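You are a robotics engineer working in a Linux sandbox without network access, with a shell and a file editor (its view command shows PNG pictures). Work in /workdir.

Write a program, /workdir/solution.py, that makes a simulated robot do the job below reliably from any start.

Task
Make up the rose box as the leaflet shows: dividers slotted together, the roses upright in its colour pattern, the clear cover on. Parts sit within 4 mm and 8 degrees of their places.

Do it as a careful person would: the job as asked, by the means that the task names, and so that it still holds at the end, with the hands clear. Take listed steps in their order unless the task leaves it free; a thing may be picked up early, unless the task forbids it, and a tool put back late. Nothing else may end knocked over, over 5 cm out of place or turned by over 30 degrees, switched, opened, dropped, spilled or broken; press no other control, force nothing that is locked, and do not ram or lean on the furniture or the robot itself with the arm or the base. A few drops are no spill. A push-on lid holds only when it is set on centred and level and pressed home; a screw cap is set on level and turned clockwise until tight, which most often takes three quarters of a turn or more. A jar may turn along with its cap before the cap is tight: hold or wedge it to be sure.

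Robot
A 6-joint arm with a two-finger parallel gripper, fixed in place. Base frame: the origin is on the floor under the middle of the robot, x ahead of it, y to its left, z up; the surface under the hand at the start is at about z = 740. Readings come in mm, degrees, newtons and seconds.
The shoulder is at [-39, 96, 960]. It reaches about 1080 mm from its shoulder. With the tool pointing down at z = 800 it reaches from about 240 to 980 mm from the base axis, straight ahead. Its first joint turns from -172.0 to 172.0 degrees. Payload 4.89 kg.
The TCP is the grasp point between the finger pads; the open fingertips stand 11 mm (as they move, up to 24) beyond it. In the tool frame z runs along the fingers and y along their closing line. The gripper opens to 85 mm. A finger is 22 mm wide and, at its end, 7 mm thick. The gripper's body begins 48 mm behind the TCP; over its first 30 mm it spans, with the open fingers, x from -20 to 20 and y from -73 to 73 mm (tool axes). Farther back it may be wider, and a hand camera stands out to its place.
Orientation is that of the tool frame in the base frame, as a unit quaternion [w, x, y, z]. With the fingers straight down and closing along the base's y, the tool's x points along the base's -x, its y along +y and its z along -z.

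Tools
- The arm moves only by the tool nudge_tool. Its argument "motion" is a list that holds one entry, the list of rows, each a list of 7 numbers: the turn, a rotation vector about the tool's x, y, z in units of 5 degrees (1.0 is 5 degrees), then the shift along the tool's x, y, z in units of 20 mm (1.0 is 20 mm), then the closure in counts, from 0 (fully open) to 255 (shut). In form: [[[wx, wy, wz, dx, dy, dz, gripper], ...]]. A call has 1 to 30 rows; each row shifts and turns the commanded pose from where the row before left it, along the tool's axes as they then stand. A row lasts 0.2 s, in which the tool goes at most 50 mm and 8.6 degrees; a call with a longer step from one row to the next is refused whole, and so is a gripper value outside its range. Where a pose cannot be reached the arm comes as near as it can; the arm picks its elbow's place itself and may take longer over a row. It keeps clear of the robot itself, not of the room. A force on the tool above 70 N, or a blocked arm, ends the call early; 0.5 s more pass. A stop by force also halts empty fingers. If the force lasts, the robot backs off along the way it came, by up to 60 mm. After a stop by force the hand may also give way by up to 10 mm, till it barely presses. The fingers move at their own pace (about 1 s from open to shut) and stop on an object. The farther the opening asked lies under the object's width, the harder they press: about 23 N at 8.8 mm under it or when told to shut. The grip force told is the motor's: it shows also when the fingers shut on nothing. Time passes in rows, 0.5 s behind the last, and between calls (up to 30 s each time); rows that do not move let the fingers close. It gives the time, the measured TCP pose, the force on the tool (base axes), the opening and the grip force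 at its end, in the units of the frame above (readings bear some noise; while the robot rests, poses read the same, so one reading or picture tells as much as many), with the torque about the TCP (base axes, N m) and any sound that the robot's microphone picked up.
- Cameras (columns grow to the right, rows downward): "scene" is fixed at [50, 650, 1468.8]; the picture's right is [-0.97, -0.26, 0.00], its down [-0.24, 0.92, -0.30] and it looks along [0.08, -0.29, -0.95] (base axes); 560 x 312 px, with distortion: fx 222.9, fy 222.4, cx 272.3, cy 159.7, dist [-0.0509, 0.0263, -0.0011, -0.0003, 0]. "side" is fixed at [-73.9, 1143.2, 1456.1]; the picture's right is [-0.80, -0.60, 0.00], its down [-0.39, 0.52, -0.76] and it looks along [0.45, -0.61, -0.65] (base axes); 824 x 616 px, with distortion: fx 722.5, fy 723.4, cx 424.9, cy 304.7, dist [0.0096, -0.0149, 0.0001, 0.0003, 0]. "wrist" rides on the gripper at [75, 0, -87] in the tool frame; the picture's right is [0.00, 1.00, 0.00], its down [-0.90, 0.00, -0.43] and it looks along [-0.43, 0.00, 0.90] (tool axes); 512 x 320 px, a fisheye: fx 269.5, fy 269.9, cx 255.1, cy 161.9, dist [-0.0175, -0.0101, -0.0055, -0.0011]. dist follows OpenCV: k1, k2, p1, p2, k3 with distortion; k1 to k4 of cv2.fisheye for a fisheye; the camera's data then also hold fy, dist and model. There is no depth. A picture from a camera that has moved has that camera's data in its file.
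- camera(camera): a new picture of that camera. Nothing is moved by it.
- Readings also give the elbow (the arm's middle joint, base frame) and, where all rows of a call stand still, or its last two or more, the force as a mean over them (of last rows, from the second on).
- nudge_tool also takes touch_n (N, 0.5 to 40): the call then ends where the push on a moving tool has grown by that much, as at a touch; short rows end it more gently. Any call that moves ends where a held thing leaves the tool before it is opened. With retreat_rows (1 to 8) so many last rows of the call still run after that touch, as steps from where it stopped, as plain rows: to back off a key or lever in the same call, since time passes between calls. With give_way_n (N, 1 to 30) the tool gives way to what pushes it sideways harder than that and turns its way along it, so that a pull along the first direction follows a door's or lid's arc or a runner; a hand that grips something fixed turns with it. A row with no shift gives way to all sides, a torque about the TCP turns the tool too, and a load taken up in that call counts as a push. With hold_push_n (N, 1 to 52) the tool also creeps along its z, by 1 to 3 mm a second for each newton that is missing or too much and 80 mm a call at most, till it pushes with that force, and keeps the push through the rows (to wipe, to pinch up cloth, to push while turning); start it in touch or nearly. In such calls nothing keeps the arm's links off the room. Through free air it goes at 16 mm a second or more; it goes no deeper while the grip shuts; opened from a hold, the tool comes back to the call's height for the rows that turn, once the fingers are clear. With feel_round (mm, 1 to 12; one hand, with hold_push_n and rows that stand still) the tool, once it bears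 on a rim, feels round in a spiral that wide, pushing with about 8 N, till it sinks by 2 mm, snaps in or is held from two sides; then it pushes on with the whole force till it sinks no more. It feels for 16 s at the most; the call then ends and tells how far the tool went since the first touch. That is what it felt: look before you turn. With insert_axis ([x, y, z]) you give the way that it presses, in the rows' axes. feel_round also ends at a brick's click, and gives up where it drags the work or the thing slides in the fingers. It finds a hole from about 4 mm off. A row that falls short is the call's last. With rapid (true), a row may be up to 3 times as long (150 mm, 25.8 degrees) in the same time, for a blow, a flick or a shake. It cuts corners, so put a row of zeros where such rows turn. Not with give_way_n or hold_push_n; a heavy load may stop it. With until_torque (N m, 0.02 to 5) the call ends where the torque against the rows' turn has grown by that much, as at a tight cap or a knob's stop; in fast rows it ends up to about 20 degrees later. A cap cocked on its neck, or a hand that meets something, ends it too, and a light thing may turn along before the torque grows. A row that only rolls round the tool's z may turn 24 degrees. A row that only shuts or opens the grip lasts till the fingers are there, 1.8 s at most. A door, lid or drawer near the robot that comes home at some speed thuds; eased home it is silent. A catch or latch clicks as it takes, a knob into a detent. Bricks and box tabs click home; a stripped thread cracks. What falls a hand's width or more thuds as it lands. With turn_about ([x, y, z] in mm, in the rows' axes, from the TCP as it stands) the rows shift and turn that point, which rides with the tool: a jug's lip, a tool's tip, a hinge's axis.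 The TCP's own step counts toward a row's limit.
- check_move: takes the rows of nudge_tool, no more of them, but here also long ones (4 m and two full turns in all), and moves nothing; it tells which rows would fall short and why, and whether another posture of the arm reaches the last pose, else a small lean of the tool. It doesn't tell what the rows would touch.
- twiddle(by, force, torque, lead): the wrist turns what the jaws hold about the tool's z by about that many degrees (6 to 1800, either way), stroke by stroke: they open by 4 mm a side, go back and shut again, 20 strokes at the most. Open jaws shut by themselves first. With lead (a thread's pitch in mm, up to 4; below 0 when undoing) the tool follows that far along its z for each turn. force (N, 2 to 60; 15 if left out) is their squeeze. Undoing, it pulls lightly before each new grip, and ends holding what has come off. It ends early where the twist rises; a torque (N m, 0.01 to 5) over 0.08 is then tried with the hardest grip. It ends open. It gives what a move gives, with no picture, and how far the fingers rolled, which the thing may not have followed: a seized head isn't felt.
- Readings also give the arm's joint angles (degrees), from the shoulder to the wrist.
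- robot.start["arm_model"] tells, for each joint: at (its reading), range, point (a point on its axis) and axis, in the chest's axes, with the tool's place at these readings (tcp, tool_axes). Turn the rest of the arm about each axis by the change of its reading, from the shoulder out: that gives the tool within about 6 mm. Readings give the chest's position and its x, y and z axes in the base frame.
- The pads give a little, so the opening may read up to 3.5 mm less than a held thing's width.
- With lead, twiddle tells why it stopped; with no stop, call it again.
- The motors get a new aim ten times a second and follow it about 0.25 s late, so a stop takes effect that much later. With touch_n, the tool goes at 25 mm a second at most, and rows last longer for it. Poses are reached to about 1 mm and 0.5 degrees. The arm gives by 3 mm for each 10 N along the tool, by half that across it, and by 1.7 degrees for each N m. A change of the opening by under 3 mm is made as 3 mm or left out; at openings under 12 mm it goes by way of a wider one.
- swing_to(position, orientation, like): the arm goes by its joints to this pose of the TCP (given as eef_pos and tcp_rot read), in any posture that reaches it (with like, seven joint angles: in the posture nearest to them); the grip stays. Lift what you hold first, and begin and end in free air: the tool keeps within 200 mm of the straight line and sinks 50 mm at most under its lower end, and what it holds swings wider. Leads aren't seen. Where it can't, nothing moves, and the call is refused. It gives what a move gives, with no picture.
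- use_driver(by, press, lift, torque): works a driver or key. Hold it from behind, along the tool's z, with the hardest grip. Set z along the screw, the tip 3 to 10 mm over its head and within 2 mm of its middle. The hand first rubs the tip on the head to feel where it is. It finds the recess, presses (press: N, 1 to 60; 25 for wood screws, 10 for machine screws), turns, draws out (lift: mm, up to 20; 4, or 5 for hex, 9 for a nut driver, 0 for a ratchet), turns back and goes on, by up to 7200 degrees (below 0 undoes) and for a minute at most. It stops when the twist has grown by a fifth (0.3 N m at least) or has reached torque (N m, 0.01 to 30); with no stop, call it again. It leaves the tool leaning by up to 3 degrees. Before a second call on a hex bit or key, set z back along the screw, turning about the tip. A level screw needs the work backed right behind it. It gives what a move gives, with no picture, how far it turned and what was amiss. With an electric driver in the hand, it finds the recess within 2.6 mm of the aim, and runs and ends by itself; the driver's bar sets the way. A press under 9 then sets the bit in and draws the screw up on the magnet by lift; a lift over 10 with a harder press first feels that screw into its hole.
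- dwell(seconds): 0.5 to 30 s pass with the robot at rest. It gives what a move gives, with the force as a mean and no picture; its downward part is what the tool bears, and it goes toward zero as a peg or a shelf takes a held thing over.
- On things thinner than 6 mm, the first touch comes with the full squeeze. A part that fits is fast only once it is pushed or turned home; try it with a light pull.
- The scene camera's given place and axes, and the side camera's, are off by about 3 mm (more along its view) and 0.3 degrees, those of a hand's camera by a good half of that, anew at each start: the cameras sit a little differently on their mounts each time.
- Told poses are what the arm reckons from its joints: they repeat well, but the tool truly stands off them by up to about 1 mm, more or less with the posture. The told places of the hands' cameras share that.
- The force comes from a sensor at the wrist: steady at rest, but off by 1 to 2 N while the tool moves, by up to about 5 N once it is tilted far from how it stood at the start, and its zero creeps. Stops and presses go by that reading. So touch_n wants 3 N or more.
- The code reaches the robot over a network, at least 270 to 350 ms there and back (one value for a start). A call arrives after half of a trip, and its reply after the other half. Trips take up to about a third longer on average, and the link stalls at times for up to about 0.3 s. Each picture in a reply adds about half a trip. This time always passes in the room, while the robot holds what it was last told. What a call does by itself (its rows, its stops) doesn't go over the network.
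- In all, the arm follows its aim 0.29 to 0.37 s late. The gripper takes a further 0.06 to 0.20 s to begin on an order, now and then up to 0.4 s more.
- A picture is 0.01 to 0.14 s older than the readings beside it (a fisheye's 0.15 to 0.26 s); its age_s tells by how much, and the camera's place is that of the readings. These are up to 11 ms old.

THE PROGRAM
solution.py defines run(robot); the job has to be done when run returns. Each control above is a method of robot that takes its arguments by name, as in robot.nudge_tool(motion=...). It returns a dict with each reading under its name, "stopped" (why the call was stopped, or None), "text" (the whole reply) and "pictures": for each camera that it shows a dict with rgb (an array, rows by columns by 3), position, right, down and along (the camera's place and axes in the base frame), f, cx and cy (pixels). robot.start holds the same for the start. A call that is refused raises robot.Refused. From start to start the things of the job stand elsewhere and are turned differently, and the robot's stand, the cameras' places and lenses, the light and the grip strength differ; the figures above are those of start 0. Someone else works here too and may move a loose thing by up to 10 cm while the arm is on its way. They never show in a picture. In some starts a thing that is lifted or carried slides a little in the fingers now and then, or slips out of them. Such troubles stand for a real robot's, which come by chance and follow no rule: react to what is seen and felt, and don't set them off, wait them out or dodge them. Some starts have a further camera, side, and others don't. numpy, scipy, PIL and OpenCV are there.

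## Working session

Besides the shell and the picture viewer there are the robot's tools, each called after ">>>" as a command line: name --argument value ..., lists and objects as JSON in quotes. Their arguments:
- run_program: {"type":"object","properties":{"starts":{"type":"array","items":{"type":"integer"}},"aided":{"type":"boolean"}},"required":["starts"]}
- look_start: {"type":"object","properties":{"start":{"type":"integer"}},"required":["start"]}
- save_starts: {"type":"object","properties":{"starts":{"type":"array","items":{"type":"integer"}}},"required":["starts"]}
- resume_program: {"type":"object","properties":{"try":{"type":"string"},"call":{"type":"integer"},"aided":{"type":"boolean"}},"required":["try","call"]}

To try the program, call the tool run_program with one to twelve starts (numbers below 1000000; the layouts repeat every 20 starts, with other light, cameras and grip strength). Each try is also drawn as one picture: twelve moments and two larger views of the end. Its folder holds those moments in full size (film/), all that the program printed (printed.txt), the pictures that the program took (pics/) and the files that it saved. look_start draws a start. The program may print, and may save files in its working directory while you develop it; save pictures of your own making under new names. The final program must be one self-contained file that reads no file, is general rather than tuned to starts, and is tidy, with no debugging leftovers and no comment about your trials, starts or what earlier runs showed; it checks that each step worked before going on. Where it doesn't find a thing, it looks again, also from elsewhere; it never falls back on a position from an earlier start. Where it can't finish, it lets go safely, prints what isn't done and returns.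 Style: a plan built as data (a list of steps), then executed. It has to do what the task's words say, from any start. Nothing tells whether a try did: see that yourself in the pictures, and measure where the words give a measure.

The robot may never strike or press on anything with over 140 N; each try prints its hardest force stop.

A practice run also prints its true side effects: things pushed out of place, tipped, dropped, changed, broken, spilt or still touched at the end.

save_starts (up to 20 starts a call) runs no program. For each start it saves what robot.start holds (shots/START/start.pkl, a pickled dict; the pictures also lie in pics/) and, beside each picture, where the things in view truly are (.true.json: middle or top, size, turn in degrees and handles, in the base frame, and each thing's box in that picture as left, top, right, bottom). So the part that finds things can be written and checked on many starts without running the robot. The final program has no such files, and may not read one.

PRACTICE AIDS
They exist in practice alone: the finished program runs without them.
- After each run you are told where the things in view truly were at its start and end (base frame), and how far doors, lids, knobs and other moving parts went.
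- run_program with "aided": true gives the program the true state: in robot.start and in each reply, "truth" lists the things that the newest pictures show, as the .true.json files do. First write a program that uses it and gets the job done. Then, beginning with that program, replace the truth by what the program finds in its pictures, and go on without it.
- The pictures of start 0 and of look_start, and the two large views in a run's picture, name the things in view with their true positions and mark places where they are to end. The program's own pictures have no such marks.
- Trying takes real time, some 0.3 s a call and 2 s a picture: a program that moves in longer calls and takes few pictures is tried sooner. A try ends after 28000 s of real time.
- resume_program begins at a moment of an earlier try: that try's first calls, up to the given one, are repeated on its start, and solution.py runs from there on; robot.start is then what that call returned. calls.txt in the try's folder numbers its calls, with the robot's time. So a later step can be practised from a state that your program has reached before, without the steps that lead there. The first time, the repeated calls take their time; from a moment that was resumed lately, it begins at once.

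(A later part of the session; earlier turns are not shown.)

View /workdir/o.png

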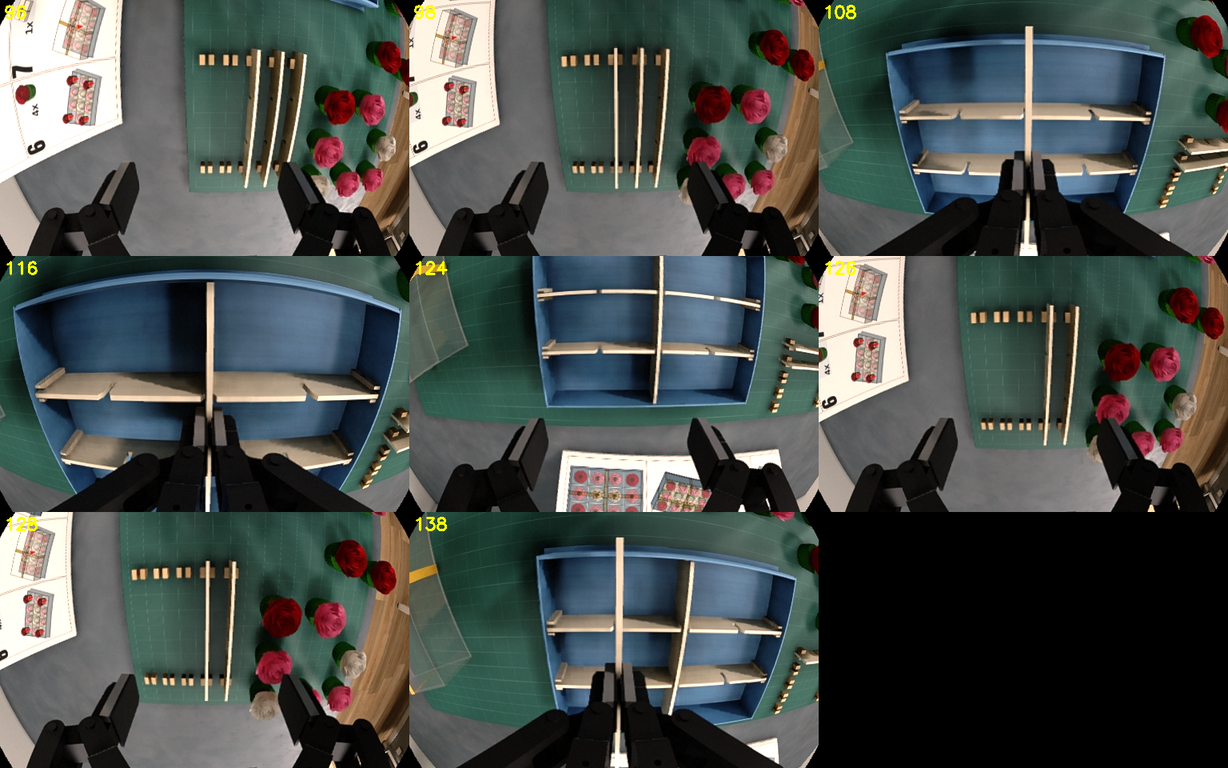

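```bash
cd /workdir && ls && wc -l src/*.py && cat src/3_job.py
```

```text
__pycache__
a.pkl
a.txt
all38.sh
b.pkl
b.txt
boxes.py
build.sh
e1.py
e2.py
e3.py
e4.py
e5.py
e6.py
e7.py
e8.py
e9.py
ed.py
edge0.npy
edge1.npy
ends.py
exp.sh
exp_head.py
exp_scen.py
f43.sh
final.sh
final_v36.py
fitlab.py
geo.py
grips.py
lab.py
mont.py
moves.py
new_see.py
o.png
o1.png
o2.png
pics
pl.py
plates.py
replay.py
rl.py
runs
shots
show.sh
solution.py
src
src_v12
src_v21
src_v31
src_v32
src_v33
src_v34
src_v35
src_v36
start0
t1.py
t2.py
t20.py
t21.py
t22.py
t23.py
t24.py
t25.py
t26.py
t27.py
t28.py
t3.py
t30.py
t31.py
t32.py
t33.py
t34.py
t35.py
t36.py
t37.py
t38.py
t39.py
t4.py
t40.py
t41.py
t42.py
t43.py
t44.py
t45.py
t46.py
t47.py
t48.py
t49.py
t5.py
t50.py
t51.py
t52.py
t53.py
t54.py
t55.py
t56.py
t57.py
t58.py
t59.py
t6.py
t60.py
t61.py
t62.py
t63.py
t64.py
t65.py
t66.py
t67.py
t68.py
t69.py
t7.py
t70.py
t71.py
t72.py
t73.py
t74.py
t75.py
t76.py
t77.py
t78.py
t79.py
t8.py
t80.py
t81.py
t82.py
t83.py
t9.py
unused.py
v
   629 src/1_core.py
   535 src/2_see.py
   965 src/3_job.py
     8 src/4_exp.py
    37 src/8_inject.py
    37 src/9_dev.py
  2211 total


# ---------------------------------------------------------------- the job

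DIVIDER_BITE, DIVIDER_LEAD = 15.0, 80.0     # the grip's depth, and its distance from the near end
ROSE_OPEN, ROSE_GRIP = 52.0, 40.0           # paper roses bear only a light squeeze
ROSE_OPENINGS = (41.0, ROSE_OPEN)
# How far the fingertips pass the middle of a rose's head, at taking and at placing.
ROSE_BITES = ((5, 5), (4, 1), (1, 4), (1, 1), (1.5, -1.5), (0, 0))
NUDGES = (0, 0.9, -0.9, 1.8, -1.8, 0.4, -0.4, 2.7, -2.7)    # sideways tries at a slot

Held = namedtuple("Held", "origin opening check")


def rose_obstacle(head):
    return Obstacle(Place(*head[:2], 0), (0, 0), HEAD_RADIUS + 1, head[2] + 17)


def level_obstacle(z):
    return Obstacle(Place(0, 0, 0), (1e4, 1e4), 0, z)


def tips_at(point, axes, opening):
    """The pose that has the fingertips at a point when the fingers stand at this opening."""
    return Pose(point - axes[:, 2] * tip_length(opening), axes)


def rose_pose(head, axes, bite):
    """The pose that has a rose's head between the pads, `bite` short of the fingertips."""
    return tips_at(head + bite * axes[:, 2], axes, ROSE_GRIP)


def rose_grasps(rose):
    """The options (cost, pose, opening) at a rose in any attitude: across its head, or else from head to foot."""
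    for by, roll, lean in product(range(0, 360, 15), (0, 15, -15, 30, -30), range(-45, 46, 5)):
        heading = bearing(rose.axis) + by
        axes = turn(direction(heading), roll) @ attitude(heading, lean)
        slant, slant_upright = np.degrees(np.arccos(np.clip(-axes[:, 2] @ np.array([UP, rose.axis]).T, -1, 1)))
        skew = abs(axes[:, 1] @ rose.axis)
        if skew < 0.27:
            middle, opening = rose.head, ROSE_OPEN
            cost = 40 * skew + (max(slant, slant_upright) if slant_upright < 52 else 70 + slant / 2)
        elif skew > 0.96:
            middle = rose.head - (HEAD_HEIGHT - ROSE_HEIGHT / 2) * rose.axis
            opening = ROSE_OPEN + ROSE_HEIGHT - 2 * HEAD_RADIUS
            cost = 85 + slant / 2 + 400 * (1 - skew)
        else:
            continue
        for (bite, risk), shift in product(((8, 0), (4, 20), (1, 42), (-1.5, 70)), (0, 7, -7)):
            pose = rose_pose(middle + shift * axes[:, 0], axes, bite)
            yield cost + risk + 0.7 * abs(roll) + 2 * abs(shift), pose, opening


def divider_pose(place, length, top, lean=0.0):
    """The pose that has an upright divider between the pads."""
    point = place.at(DIVIDER_LEAD - length / 2, 0, top - DIVIDER_BITE)
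    return tips_at(point, attitude(place.yaw, lean), DIVIDER_THICKNESS)


class Job:
    """What is known of the work place, and the things that can be done there."""

    def __init__(self, robot):
        self.robot, self.arm = robot, Arm(robot, self.holds)
        self.mount, self.tint, self.generator = np.zeros(6), 1.0, np.random.default_rng(0)
        self.bench = self.box = self.cover = None
        self.views, self.dividers, self.roses, self.stale = [], [], [], True
        self.filled = set()             # the cells that have their rose
        self.held = None                # the part in the hand
        self.rack_grasp = None          # the pose in which the latest divider was picked up
        self.cover_spot = None          # where the cover stood before it was lifted
        self.stood = []                 # fallen dividers that are seen to stand again
        self.vain = None                # the way of righting a divider that was last tried in vain
        self.firmer = False             # whether the latest rose stayed behind when it was lifted
        self.upset = False              # whether a rose may have come to rest on top of something
        self.tried = []                 # the poses in which the fingers have been put to a part

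    # ---- looking

    def look(self):
        picture = self.robot.camera(camera="wrist")["pictures"]["wrist"]
        return View(picture, self.mount, self.arm.pose, self.arm.width, self.tint)

    def look_from(self, pose, z=TRAVEL):
        if not self.held:
            self.arm.opening = WIDEST
        self.arm.travel(self.arm.within_reach(pose), z)
        return self.look()

    def look_at(self, point, heading, back=0.0):
        """A view along a heading, with the camera so far back from a point and the TCP at its height."""
        return self.look_from(camera_pose(point - back * direction(heading), heading), point[2])

    def look_down_on(self, point, z):
        """A view from straight above a point; for a far one the hand turns aside and slants outward."""
        outward = self.arm.outward(point)
        poses = [camera_pose(np.array([*point[:2], z]), outward + by) for by in (0, 60, 100, 140)]
        slanted = [poses[-1].turned(direction(outward - 90), slant, poses[-1].at(CAMERA)) for slant in (10, 20, 30)]
        return self.look_from(self.arm.first_in_reach(poses + slanted), z)

    def box_candidates(self):
        """Points at which the box may be, from ever further looks."""
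        arm = self.arm
        if self.box:
            yield self.box.at()[:2]
        else:
            yield from spot_box([View(picture) for picture in self.robot.start["pictures"].values()], arm.base)[:3]
        ahead = arm.outward(arm.pose.position)
        for by in (0, 50, -50, 100, -100):
            heading = np.clip(ahead + by, -130, 130)
            view = self.look_from(Pose(arm.base * [1, 1, 0] + 480 * direction(heading) + (SURVEY + 50) * UP,
                                       attitude(heading, 10)), SURVEY)
            scene = View(self.robot.camera(camera="scene")["pictures"]["scene"])
            yield from spot_box([view, scene], arm.base)[:2]

    def search_for_box(self):
        for point in self.box_candidates():
            pose = camera_pose(np.array([*point, SURVEY]), self.arm.outward(point))
            view = self.look_from(pose.moved(-110 * direction(pose.heading)), SURVEY)
            fit = fit_mount([view], search_box(view, point))
            if fit:
                return fit[0].facing(self.box.yaw if self.box else self.arm.easier(fit[0], fit[0].yaw + 90) + 90)
        raise Setback("the box isn't to be seen")

    def find_box(self):
        """Find the box, and use its rim to learn how the hand's camera sits on its mount."""
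        box = self.search_for_box()
        views = [self.look_from(Pose(box.at(z=z), attitude(box.yaw - 90 + by)), z)
                 for by, z in ((-90, 900), (0, 900), (90, 900), (0, 850))]
        fit = fit_mount(views, box)
        if not fit:
            raise Setback("the box's rim doesn't show in all views")
        self.box, self.mount = fit
        self.bench, self.tint = self.box, measure_tint(views, self.box)
        note("box", self.box, "mount", self.mount)

    def measure_box(self, viewpoint, z):
        """Measure the box anew from the pose `viewpoint()`, and give that view."""
        for _ in range(4):
            view = self.look_from(viewpoint(), z)
            box = fit_box(view, self.box)
            note("  box", box)
            if box:
                self.box, shift = box, apart(box, self.box)
                if shift < 3:
                    return view
            elif self.held:
                break
            else:
                self.box = self.search_for_box()
        raise Setback("the box isn't where it was")

    def look_into_box(self, along=0.0, across=50.0):
        return self.measure_box(lambda: camera_pose(self.box.at(0.7 * along, across + 30, TRAVEL), self.box.yaw - 90),
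                                TRAVEL - 20)

    def in_box(self, point, margin=0.0):
        return bool(np.all(np.abs(self.box.local(point)) < np.add(RIM_HALF, margin)))

    def on_bench(self, point):
        """Whether a point lies between the leaflet, which stands behind the box, and the table's edge."""
        return BACK < self.bench.local(point)[1] < EDGE

    def loose_dividers(self, view):
        return [blob for blob in spot_dividers(view) if self.on_bench(blob.place) and not self.in_box(blob.place, 20)
                and not (self.cover and np.all(np.abs(self.cover.local(blob.place)) < np.add(COVER_HALF, 10)))]

    def survey(self, wide=False):
        """Look over the work place along the box's long axis and list where the parts are."""
        if self.views:
            self.look_into_box()
        spots = [(along, 80) for along in (-330, -150, 30, 210, 390)]
        if wide:
            spots += [(570, 80), *((along, -50) for along in (540, 380, 220, 60, -100, -260, -420)), (-510, 80),
                      *((along, 190) for along in (-330, -150, 30, 210, 390))]
        self.views, self.dividers, self.roses, self.stale = [], [], [], False
        for spot in spots:
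            point = self.bench.at(*spot, SURVEY)
            heading = self.arm.easier(point, self.bench.yaw)
            self.views.append(self.look_from(Pose(point + 15 * direction(heading), attitude(heading)), SURVEY))
        seen = [(apart(rose.head, view.position), rose) for view in self.views for rose in spot_roses(view)
                if self.on_bench(rose.head)]
        for _, rose in sorted(seen, key=lambda entry: entry[0]):
            if all(apart(rose.head, other.head) > 32 for other in self.roses):
                self.roses.append(rose)
        self.cover = search_cover(self.views, self.box, 650)
        blobs = [blob for view in self.views for blob in self.loose_dividers(view)]
        for blob in sorted(blobs, key=lambda blob: 2 * blob.width - blob.length):
            if all(apart(blob.place, other) > 70 for other in self.dividers):
                self.dividers.append(blob.place)
        note("survey", self.dividers, self.cover, len(self.roses), [(r.colour[0], r.head[:2].round()) for r in self.roses])

    def searching(self, find):
        """The result of `find()`, with a new and then a wider survey as long as it gives none."""
        for wide in (False, True) if self.stale else (None, False, True):
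            if wide is not None:
                self.survey(wide)
            found = find()
            if found:
                return found
        raise Setback("the part isn't to be seen")

    def obstacles(self, but=None, divided=True):
        """All that stands on the table, but for the rose whose head is at `but`."""
        a, b = RIM_HALF
        things = []
        if divided:
            things += [Obstacle(self.box, RIM_HALF, 0, FLOOR)]
            things += [Obstacle(self.slot(*slot), (slot[0] / 2, 0), DIVIDER_THICKNESS, FLOOR + DIVIDER_HEIGHT)
                       for _, *slot in DIVIDERS]
        things += [Obstacle(self.bench.shifted(0, LEAFLET - LEAFLET_SLOPE * height - 50), (180, 50), 0, TABLE + height)
                   for height in (20, 45, 70, 110)]
        things += [Obstacle(self.box.shifted(side * a, 0), (0, b), WALL + 2.5, RIM) for side in (-1, 1)]
        things += [Obstacle(self.box.shifted(0, side * b), (a, 0), WALL + 2.5, RIM) for side in (-1, 1)]
        heads = [rose.head for rose in self.roses] + [self.box.at(*cell, FLOOR + HEAD_HEIGHT) for cell in self.filled]
        things += [rose_obstacle(head) for head in heads if but is None or apart(head, but) > 28]
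        if self.cover:
            things += [Obstacle(self.cover, COVER_HALF, 2, MAT + COVER_HEIGHT)]
        return things

    def free_place(self, length, obstacles):
        """A bare stretch of the mat, well away from everything, at which the arm moves freely."""
        grid = Grid(self.box, 600, 5.0)
        points = grid.at(MAT)
        bare = np.max([view.sample(is_mat(view) * view.clear, points) for view in self.views], 0) > 0.5
        room = grid.cell * cv2.distanceTransform(morphed(bare, cv2.MORPH_CLOSE), cv2.DIST_L2, 3)
        room = np.minimum(2 * room, np.min([obstacle.distance(points) for obstacle in obstacles], 0))
        strain = 0.2 * np.maximum(np.abs(np.linalg.norm(grid.xy - self.arm.base[:2], axis=-1) - 620) - 100, 0)
        strain += np.maximum(np.abs(self.bench.local(points) - (100, 20)) - (280, 140), 0) @ (0.2, 3)
        options = []
        for yaw in self.box.yaw + np.arange(0, 180, 15):
            along, across = grid.stencil(length / 2 + 5, yaw)
            least = cv2.erode(room, np.uint8((np.abs(along) < length / 2 + 3) & (np.abs(across) < 3)))
            merit = np.minimum(least, 70) + 3 * np.minimum(least, 25) - strain
            options.append((merit.max(), Place(*grid.xy.reshape(-1, 2)[merit.argmax()], yaw)))
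        note("  free", max(options))
        return max(options)[1]

    # ---- handling

    def take(self, pose, opening, grip, check):
        """Go down to a pose from just above it and shut to `grip`; `check()` tells whether the part is held."""
        self.tried.append(pose)
        if self.arm.move(pose, 5, touch=4):
            raise Setback("the fingers met something on the way down")
        self.held = Held(pose, opening, check)
        self.arm.shut(grip)

    def holds(self):
        return bool(self.held and self.held.check())

    def check_hold(self):
        if not self.holds():
            raise Setback("the part isn't in the fingers")

    def let_go(self):
        self.arm.set_opening(self.held.opening)
        self.held = None
        self.arm.move(self.arm.within_reach(self.arm.aim.moved(40 * UP)), 14)

    def recover(self, z=TRAVEL):
        """Put back what the hand still holds and get it clear, up to the height `z`."""
        arm, self.stale, self.upset = self.arm, True, True
        for _ in range(3):
            try:
                if self.holds():
                    arm.rise(arm.aim.position[2] + 40, 10)
                    arm.travel(arm.within_reach(self.held.origin.moved(65 * UP)), COVER_TRAVEL, 25)
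                    arm.move(self.held.origin, 4, touch=5)
                if self.held:
                    self.let_go()
                return arm.rise(z)
            except Setback:
< truncated lines 412-824 >
...led_cell(other.head)), key=lambda other: apart(other.head, rose.head))
        if not any(map(self.set_aside, chain([rose], filter(None, map(self.measure_rose, neighbours))))):
            raise Setback("the fallen rose can't be got at")

    def set_aside(self, rose):
        """Put a rose on a free spot, upright if the grip allows. Tells whether there was a way to."""
        arm, azimuth, others = self.arm, bearing(rose.axis), self.obstacles(rose.head)
        ground = max(rose.head[2] - HEAD_HEIGHT, TABLE if rose.head[2] < MAT + 17 else MAT)
        way = self.best_grasp(rose_grasps(rose), others + [level_obstacle(ground)])
        note("  stand up", azimuth, rose.tilt, way and (way[0].position - rose.head, way[0].axes[:, 2], way[0].axes[:, 1], way[1]))
        if not way:
            return False
        (grasp, opening), spot = way, self.free_place(0, self.obstacles()).at(z=MAT)
        for tilt, height, spins in ((0, HEAD_HEIGHT, range(0, 360, 20)),
                                    (LYING_TILT, HEAD_RADIUS + 0.5, (180, 150, 210, 120, 240))):
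            head, tipped = spot + height * UP, grasp.turned(direction(azimuth - 90), rose.tilt - tilt, rose.head)
            goals = [tipped.turned(UP, arm.outward(spot) + spin - azimuth, rose.head).moved(head - rose.head)
                     for spin in spins]
            for goal in goals if tilt else sorted(goals, key=lambda goal: abs(arm.posture(goal)[1])):
                if (goal.axes[2, 2] < -0.6 and abs(goal.axes[2, 1]) < 0.7 and arm.reaches(goal, goal.moved(45 * UP))
                        and clearances(goal, (opening,), others + [level_obstacle(MAT)]).min() > 2.5):
                    self.take_rose(rose, grasp, opening)
                    arm.rise(TRAVEL)
                    self.put_rose(rose.colour, goal, head)
                    return True
        return False

    def is_astray(self, rose):
        """Whether a rose rests on top of something, or in the box but not in a cell."""
        raised = rose.head[2] - FLOOR - HEAD_HEIGHT
        if any(apart(rose.head, self.box.at(*cell)) < 9 for _, *cell in ROSES):
            return raised > 35
        return raised > 13 or self.in_box(rose.head)

    def tries_at(self, rose):
        return sum(apart(pose.position, rose.head) < 20 for pose in self.tried)

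    def clear_strays(self):
        """After a setback, take off any rose that has come to rest on the dividers or on other roses."""
        for _ in range(4):
            if not self.upset:
                return
            self.survey()
            box = self.box
            views = [self.look_at(box.at(along, across, SURVEY - 20), box.yaw + by)
                     for by, across in ((-90, 200), (90, -100)) for along in (350, 200, 50, -100)[::-by // 90]]
            guesses = [rose for rose in spot_heads(self.views + views, box)
                       if self.on_bench(rose.head) and self.is_astray(rose)]
            note("strays", [(rose.colour, box.local(rose.head), rose.head[2]) for rose in guesses])
            roses = filter(None, map(self.examine_rose, sorted(guesses, key=lambda rose: -rose.head[2])))
            self.upset = any(self.set_aside(rose) for rose in roses if self.is_astray(rose) and self.tries_at(rose) < 3)

    def set_rose(self, colour, along, across):
        """See to it that a rose of this colour stands in the middle of a cell."""
        cell = (along, across)
        self.filled.discard(cell)
        for _ in range(8):
            view = self.look_into_box(*cell)
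            middle = self.box.at(*cell, FLOOR + HEAD_HEIGHT)
            rose = fit_in_cell(view, self.box, middle)
            note("  in cell", cell, rose and (rose.colour, self.box.local(rose.head) - cell))
            if rose and rose.colour == colour and apart(rose.head, middle) < 2.7:
                self.roses = [other for other in self.roses if apart(other.head, middle) > 28]
                return self.filled.add(cell)
            rose = (self.measure_rose(rose) or rose) if rose else self.searching(lambda: self.find_rose(colour))
            if rose.tilt > 22 or rose.colour != colour:
                self.stand_up(rose)
            else:
                self.move_rose(rose, cell)
        raise Setback("the rose doesn't get into its place")

    def move_rose(self, rose, cell):
        def target():
            return self.box.at(*cell, FLOOR + HEAD_HEIGHT)

        rest = min((TABLE, FLOOR if self.in_box(rose.head) else MAT), key=lambda z: abs(z + HEAD_HEIGHT - rose.head[2]))
        head = np.array([*rose.head[:2], np.clip(rest + HEAD_HEIGHT, rose.head[2] - 3, rose.head[2] + 3)])
        for lean, bites in product((0, 8, 16, 24, 32), ROSE_BITES):
            source, goal = (self.rose_grip(point, lean, bite, self.obstacles(head))
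                            for point, bite in zip((head, target()), bites))
            if source and goal:
                break
        else:
            raise Setback("there is no way to grip the rose")
        note("  grip", lean, bites, source.heading, goal.heading)
        self.take_rose(rose._replace(head=head), source)
        box = self.box
        view = self.look_from(goal.moved(65 * UP), TRAVEL - 20)
        seen = fit_box(view, box, walls=2)
        note("  hover", seen and (apart(seen, box), seen.yaw - box.yaw))
        if not seen or apart(seen, box) > 1.5:
            self.check_hold()
            self.look_into_box(cell[0])
        self.put_rose(rose.colour, goal.along_with(box.pose(), self.box.pose()), target())

    # ---- the cover

    def find_cover(self):
        """The pose of the cover's top, seen from two sides, or None."""
        guess = self.cover
        if not guess:
            return None
        views = [self.look_at(guess.at(z=SURVEY - 20), self.arm.outward(guess) + by, 70) for by in (90, -90)]
        self.cover = search_cover(views, guess, 270)
        rough = self.cover and match_cover(views, self.cover.pose(MAT + COVER_HEIGHT + 8))
        cover = rough and fit_cover(views, rough)
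        note("cover", self.cover, cover and (cover.place, cover.position[2], np.degrees(cover.axes[:2, 2])))
        if not cover or apart(cover.position, guess) > 50:
            return None
        self.cover = cover.place
        return cover

    def cover_grasp(self, cover, across=False, lean=0, back=0.0, skew=0.0):
        """A pose at the bow, which is gripped across its width or else over its length."""
        place = cover.place
        heading = self.arm.easier(place, place.yaw + (90 if across else 0))
        axes = attitude(heading - skew * np.sign(wrap(heading - self.arm.outward(place))), lean)
        tip = tip_length(BOW if across else KNOT)
        position = cover.position - back * direction(heading) - axes[:, 2] * (tip - 8)
        position[2] = cover.position[2] + 3.5 + tip * np.cos(np.radians(lean)) + 11 * np.sin(np.radians(lean))
        return Pose(position, axes).along_with(cover.level, cover)

    def cover_way(self, *covers):
        """The most upright way to grip the cover that the arm can keep at and above all these poses."""
        ways = sorted(((across, lean) for lean in range(0, 46, 5) for across in (False, True)),
                      key=lambda way: way[1] + 25 * way[0])
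        return next((way for way in ways
                     if self.arm.reaches(*(self.cover_grasp(cover.moved(30 * UP), *way) for cover in covers))), None)

    def take_cover(self, cover, way):
        arm, width, pose = self.arm, BOW if way[0] else KNOT, self.cover_grasp(cover, *way)
        arm.opening = opening = min(width + 30, WIDEST)
        arm.travel(pose.moved(30 * UP), max(TRAVEL, cover.position[2] + 70))
        self.take(pose, opening, 0, lambda: abs(arm.width - width) < 8)
        self.check_hold()

    def gap_to_box(self, cover):
        rim = np.array([point for band in rim_lines(self.box) for point in np.linspace(band.start, band.end, 12)])
        return Obstacle(cover, COVER_HALF, 0, 1e4).distance(rim).min()

    def uncover_box(self):
        """Take the cover off again where it has dropped onto the box."""
        if not self.cover_spot:
            return
        cover = self.searching(self.find_cover)
        if self.gap_to_box(cover.place) < 2:
            way = self.cover_way(cover, self.cover_spot)
            if not way:
                raise Setback("the cover is out of reach")
            self.take_cover(cover, way)
            goal = self.cover_grasp(self.cover_spot, *way)
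            self.arm.rise(COVER_TRAVEL, 8)
            self.arm.travel(self.arm.within_reach(goal.moved(25 * UP)), COVER_TRAVEL, 25)
            self.check_hold()
            self.arm.move(goal.moved(-4 * UP), 4, touch=5)
            self.let_go()
            self.cover = self.cover_spot.place

    def put_cover_on(self):
        """Put the cover on, and see that it sits down on the box."""
        for _ in range(5):
            cover = self.searching(self.find_cover)
            way = self.cover_way(cover, self.box.pose(RIM + COVER_HEIGHT))
            note("  way", way)
            if way:
                break
            self.draw_cover_near(cover)
        else:
            raise Setback("the cover doesn't come within reach")
        self.cover_spot = self.cover_spot or cover
        self.move_cover(cover, way)
        cover = self.searching(self.find_cover)
        if apart(cover.position, self.box) > 10 or abs(cover.position[2] - FLOOR - COVER_HEIGHT) > 3:
            raise Setback("the cover doesn't sit on the box")

    def aim_cover(self, cover, way):
        """Bring the held cover over the box and measure both; gives the hand's pose at which the cover sits."""
        arm, grasp, (across, lean) = self.arm, self.arm.pose, way
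        arm.move(arm.within_reach(arm.aim.moved(25 * UP)), 8)
        above = self.cover_grasp(self.box.pose(COVER_TRAVEL - 30), *way)
        back = ((16 if across else 45) + 2.2 * lean) * (lean < 30)
        for further in (0, 25, -15):
            view = self.look_from(above.moved(-(back + further) * direction(above.heading)), above.position[2])
            self.check_hold()
            box, held = fit_box(view, self.box, walls=2), fit_cover([view], cover.along_with(grasp, view.pose))
            note("  held", box, self.box, held and held.position - cover.along_with(grasp, view.pose).position)
            if box and held:
                self.box = box
                seat = view.pose.along_with(held, box.facing(held.place.yaw).pose(FLOOR + COVER_HEIGHT))
                arm.move(seat.moved((held.position[2] - FLOOR - COVER_HEIGHT) * UP), 15)
                return seat
        raise Setback("the cover has shifted in the hand" if box else "the box isn't where it was")

    def move_cover(self, cover, way):
        """Take the cover by its bow and feel it down over the box."""
        self.take_cover(cover, way)
        arm, seat = self.arm, self.aim_cover(cover, way)
        for radius, angle in [(0, 0), *product((2, 4), (0, 180, 90, 270, 45, 225, 135, 315))]:
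            aside = seat.moved(radius * direction(self.box.yaw + angle))
            arm.move(aside.moved((RIM - FLOOR + 6) * UP), 5, touch=6)
            arm.move(aside.moved(-3 * UP), 3, touch=7)
            note("  lowered", radius, angle, arm.pose.position - seat.position, arm.force)
            if arm.pose.position[2] < seat.position[2] + 8:
                self.let_go()
                self.cover = self.box
                return
        raise Setback("the cover doesn't go down over the box")

    def draw_cover_near(self, cover):
        """Take the near end of the bow of a far cover and set the cover down a little nearer."""
        arm, place = self.arm, cover.place
        ways = [(across, lean, 0 if across else 24, skew)
                for skew in (0, 8, 16, 24) for lean in (35, 45) for across in (False, True)]
        way = next((way for way in ways if arm.reaches(self.cover_grasp(cover.moved(15 * UP), *way))), None)
        note("  draw near", way)
        if not way:
            raise Setback("the cover is out of reach")
        self.take_cover(cover, way)
        outward = arm.outward(place)
        spin = np.clip(wrap(outward - arm.aim.heading), -25, 25)
        goals = [Place(*(place.at() - 70 * direction(outward + by))[:2], place.yaw + part * spin)
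                 for by in (0, 20, -20, 40, -40) for part in (1, 0)]
        goal = max(goals, key=lambda goal: min(self.gap_to_box(goal), 30))
        arm.move(arm.aim.along_with(place.pose(), goal.pose(2)), 6, touch=20)
        self.let_go()
        self.cover = goal


# ---------------------------------------------------------------- the plan

Step = namedtuple("Step", "stage name action arguments", defaults=[()])
HALF = PITCH / 2
# The parts in the leaflet's order, each with its place along and across the box.
DIVIDERS = [("long", LONG, 0, -HALF), ("long", LONG, 0, HALF),
            ("short", SHORT, 0, 0), ("short", SHORT, -PITCH, 0), ("short", SHORT, PITCH, 0)]
ROSES = [("white", -HALF, 0), ("white", HALF, 0),
         ("pink", -HALF, -PITCH), ("pink", -3 * HALF, 0), ("pink", HALF, -PITCH),
         ("pink", -HALF, PITCH), ("pink", 3 * HALF, 0), ("pink", HALF, PITCH),
         ("red", -3 * HALF, -PITCH), ("red", -3 * HALF, PITCH), ("red", 3 * HALF, -PITCH), ("red", 3 * HALF, PITCH)]
PLAN = [
    Step("start", "find the box", Job.find_box),
    Step("start", "find the parts", Job.survey),
    Step("dividers", "stand fallen dividers up", Job.right_dividers),
    *(Step("dividers", f"slot in a {name} divider", Job.slot_divider, slot) for name, *slot in DIVIDERS),
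    Step("roses", "clear stray roses", Job.clear_strays),
    *(Step("roses", f"set a {rose[0]} rose", Job.set_rose, rose) for rose in ROSES),
    Step("cover", "keep the box open", Job.uncover_box),
    Step("cover", "clear stray roses", Job.clear_strays),
    *(Step("cover", f"check a {rose[0]} rose", Job.set_rose, rose) for rose in ROSES),
    Step("cover", "put the cover on", Job.put_cover_on),
]
ATTEMPTS = 5


def carry_out(job, plan):
    """Work through the plan, and go over a stage again after a setback. Gives the steps that are left."""
    index, setbacks, stages = 0, Counter(), [step.stage for step in plan]
    while index < len(plan):
        step = plan[index]
        try:
            note("STEP", step.name, step.arguments)
            step.action(job, *step.arguments)
            index += 1
        except (Setback, ValueError) as setback:    # the latter from a fit that has nothing to go by
            note("SETBACK", repr(setback))
            print(f"{step.name}: {setback}")
            job.recover()
            setbacks[index] += 1
            if setbacks[index] == ATTEMPTS:
                break
            index = stages.index(step.stage)
    return plan[index:]


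def run(robot):
    job = Job(robot)
    left = carry_out(job, PLAN)
    job.recover(SURVEY)
    if left:
        print("Not done:", "; ".join(dict.fromkeys(step.name for step in left)))
```

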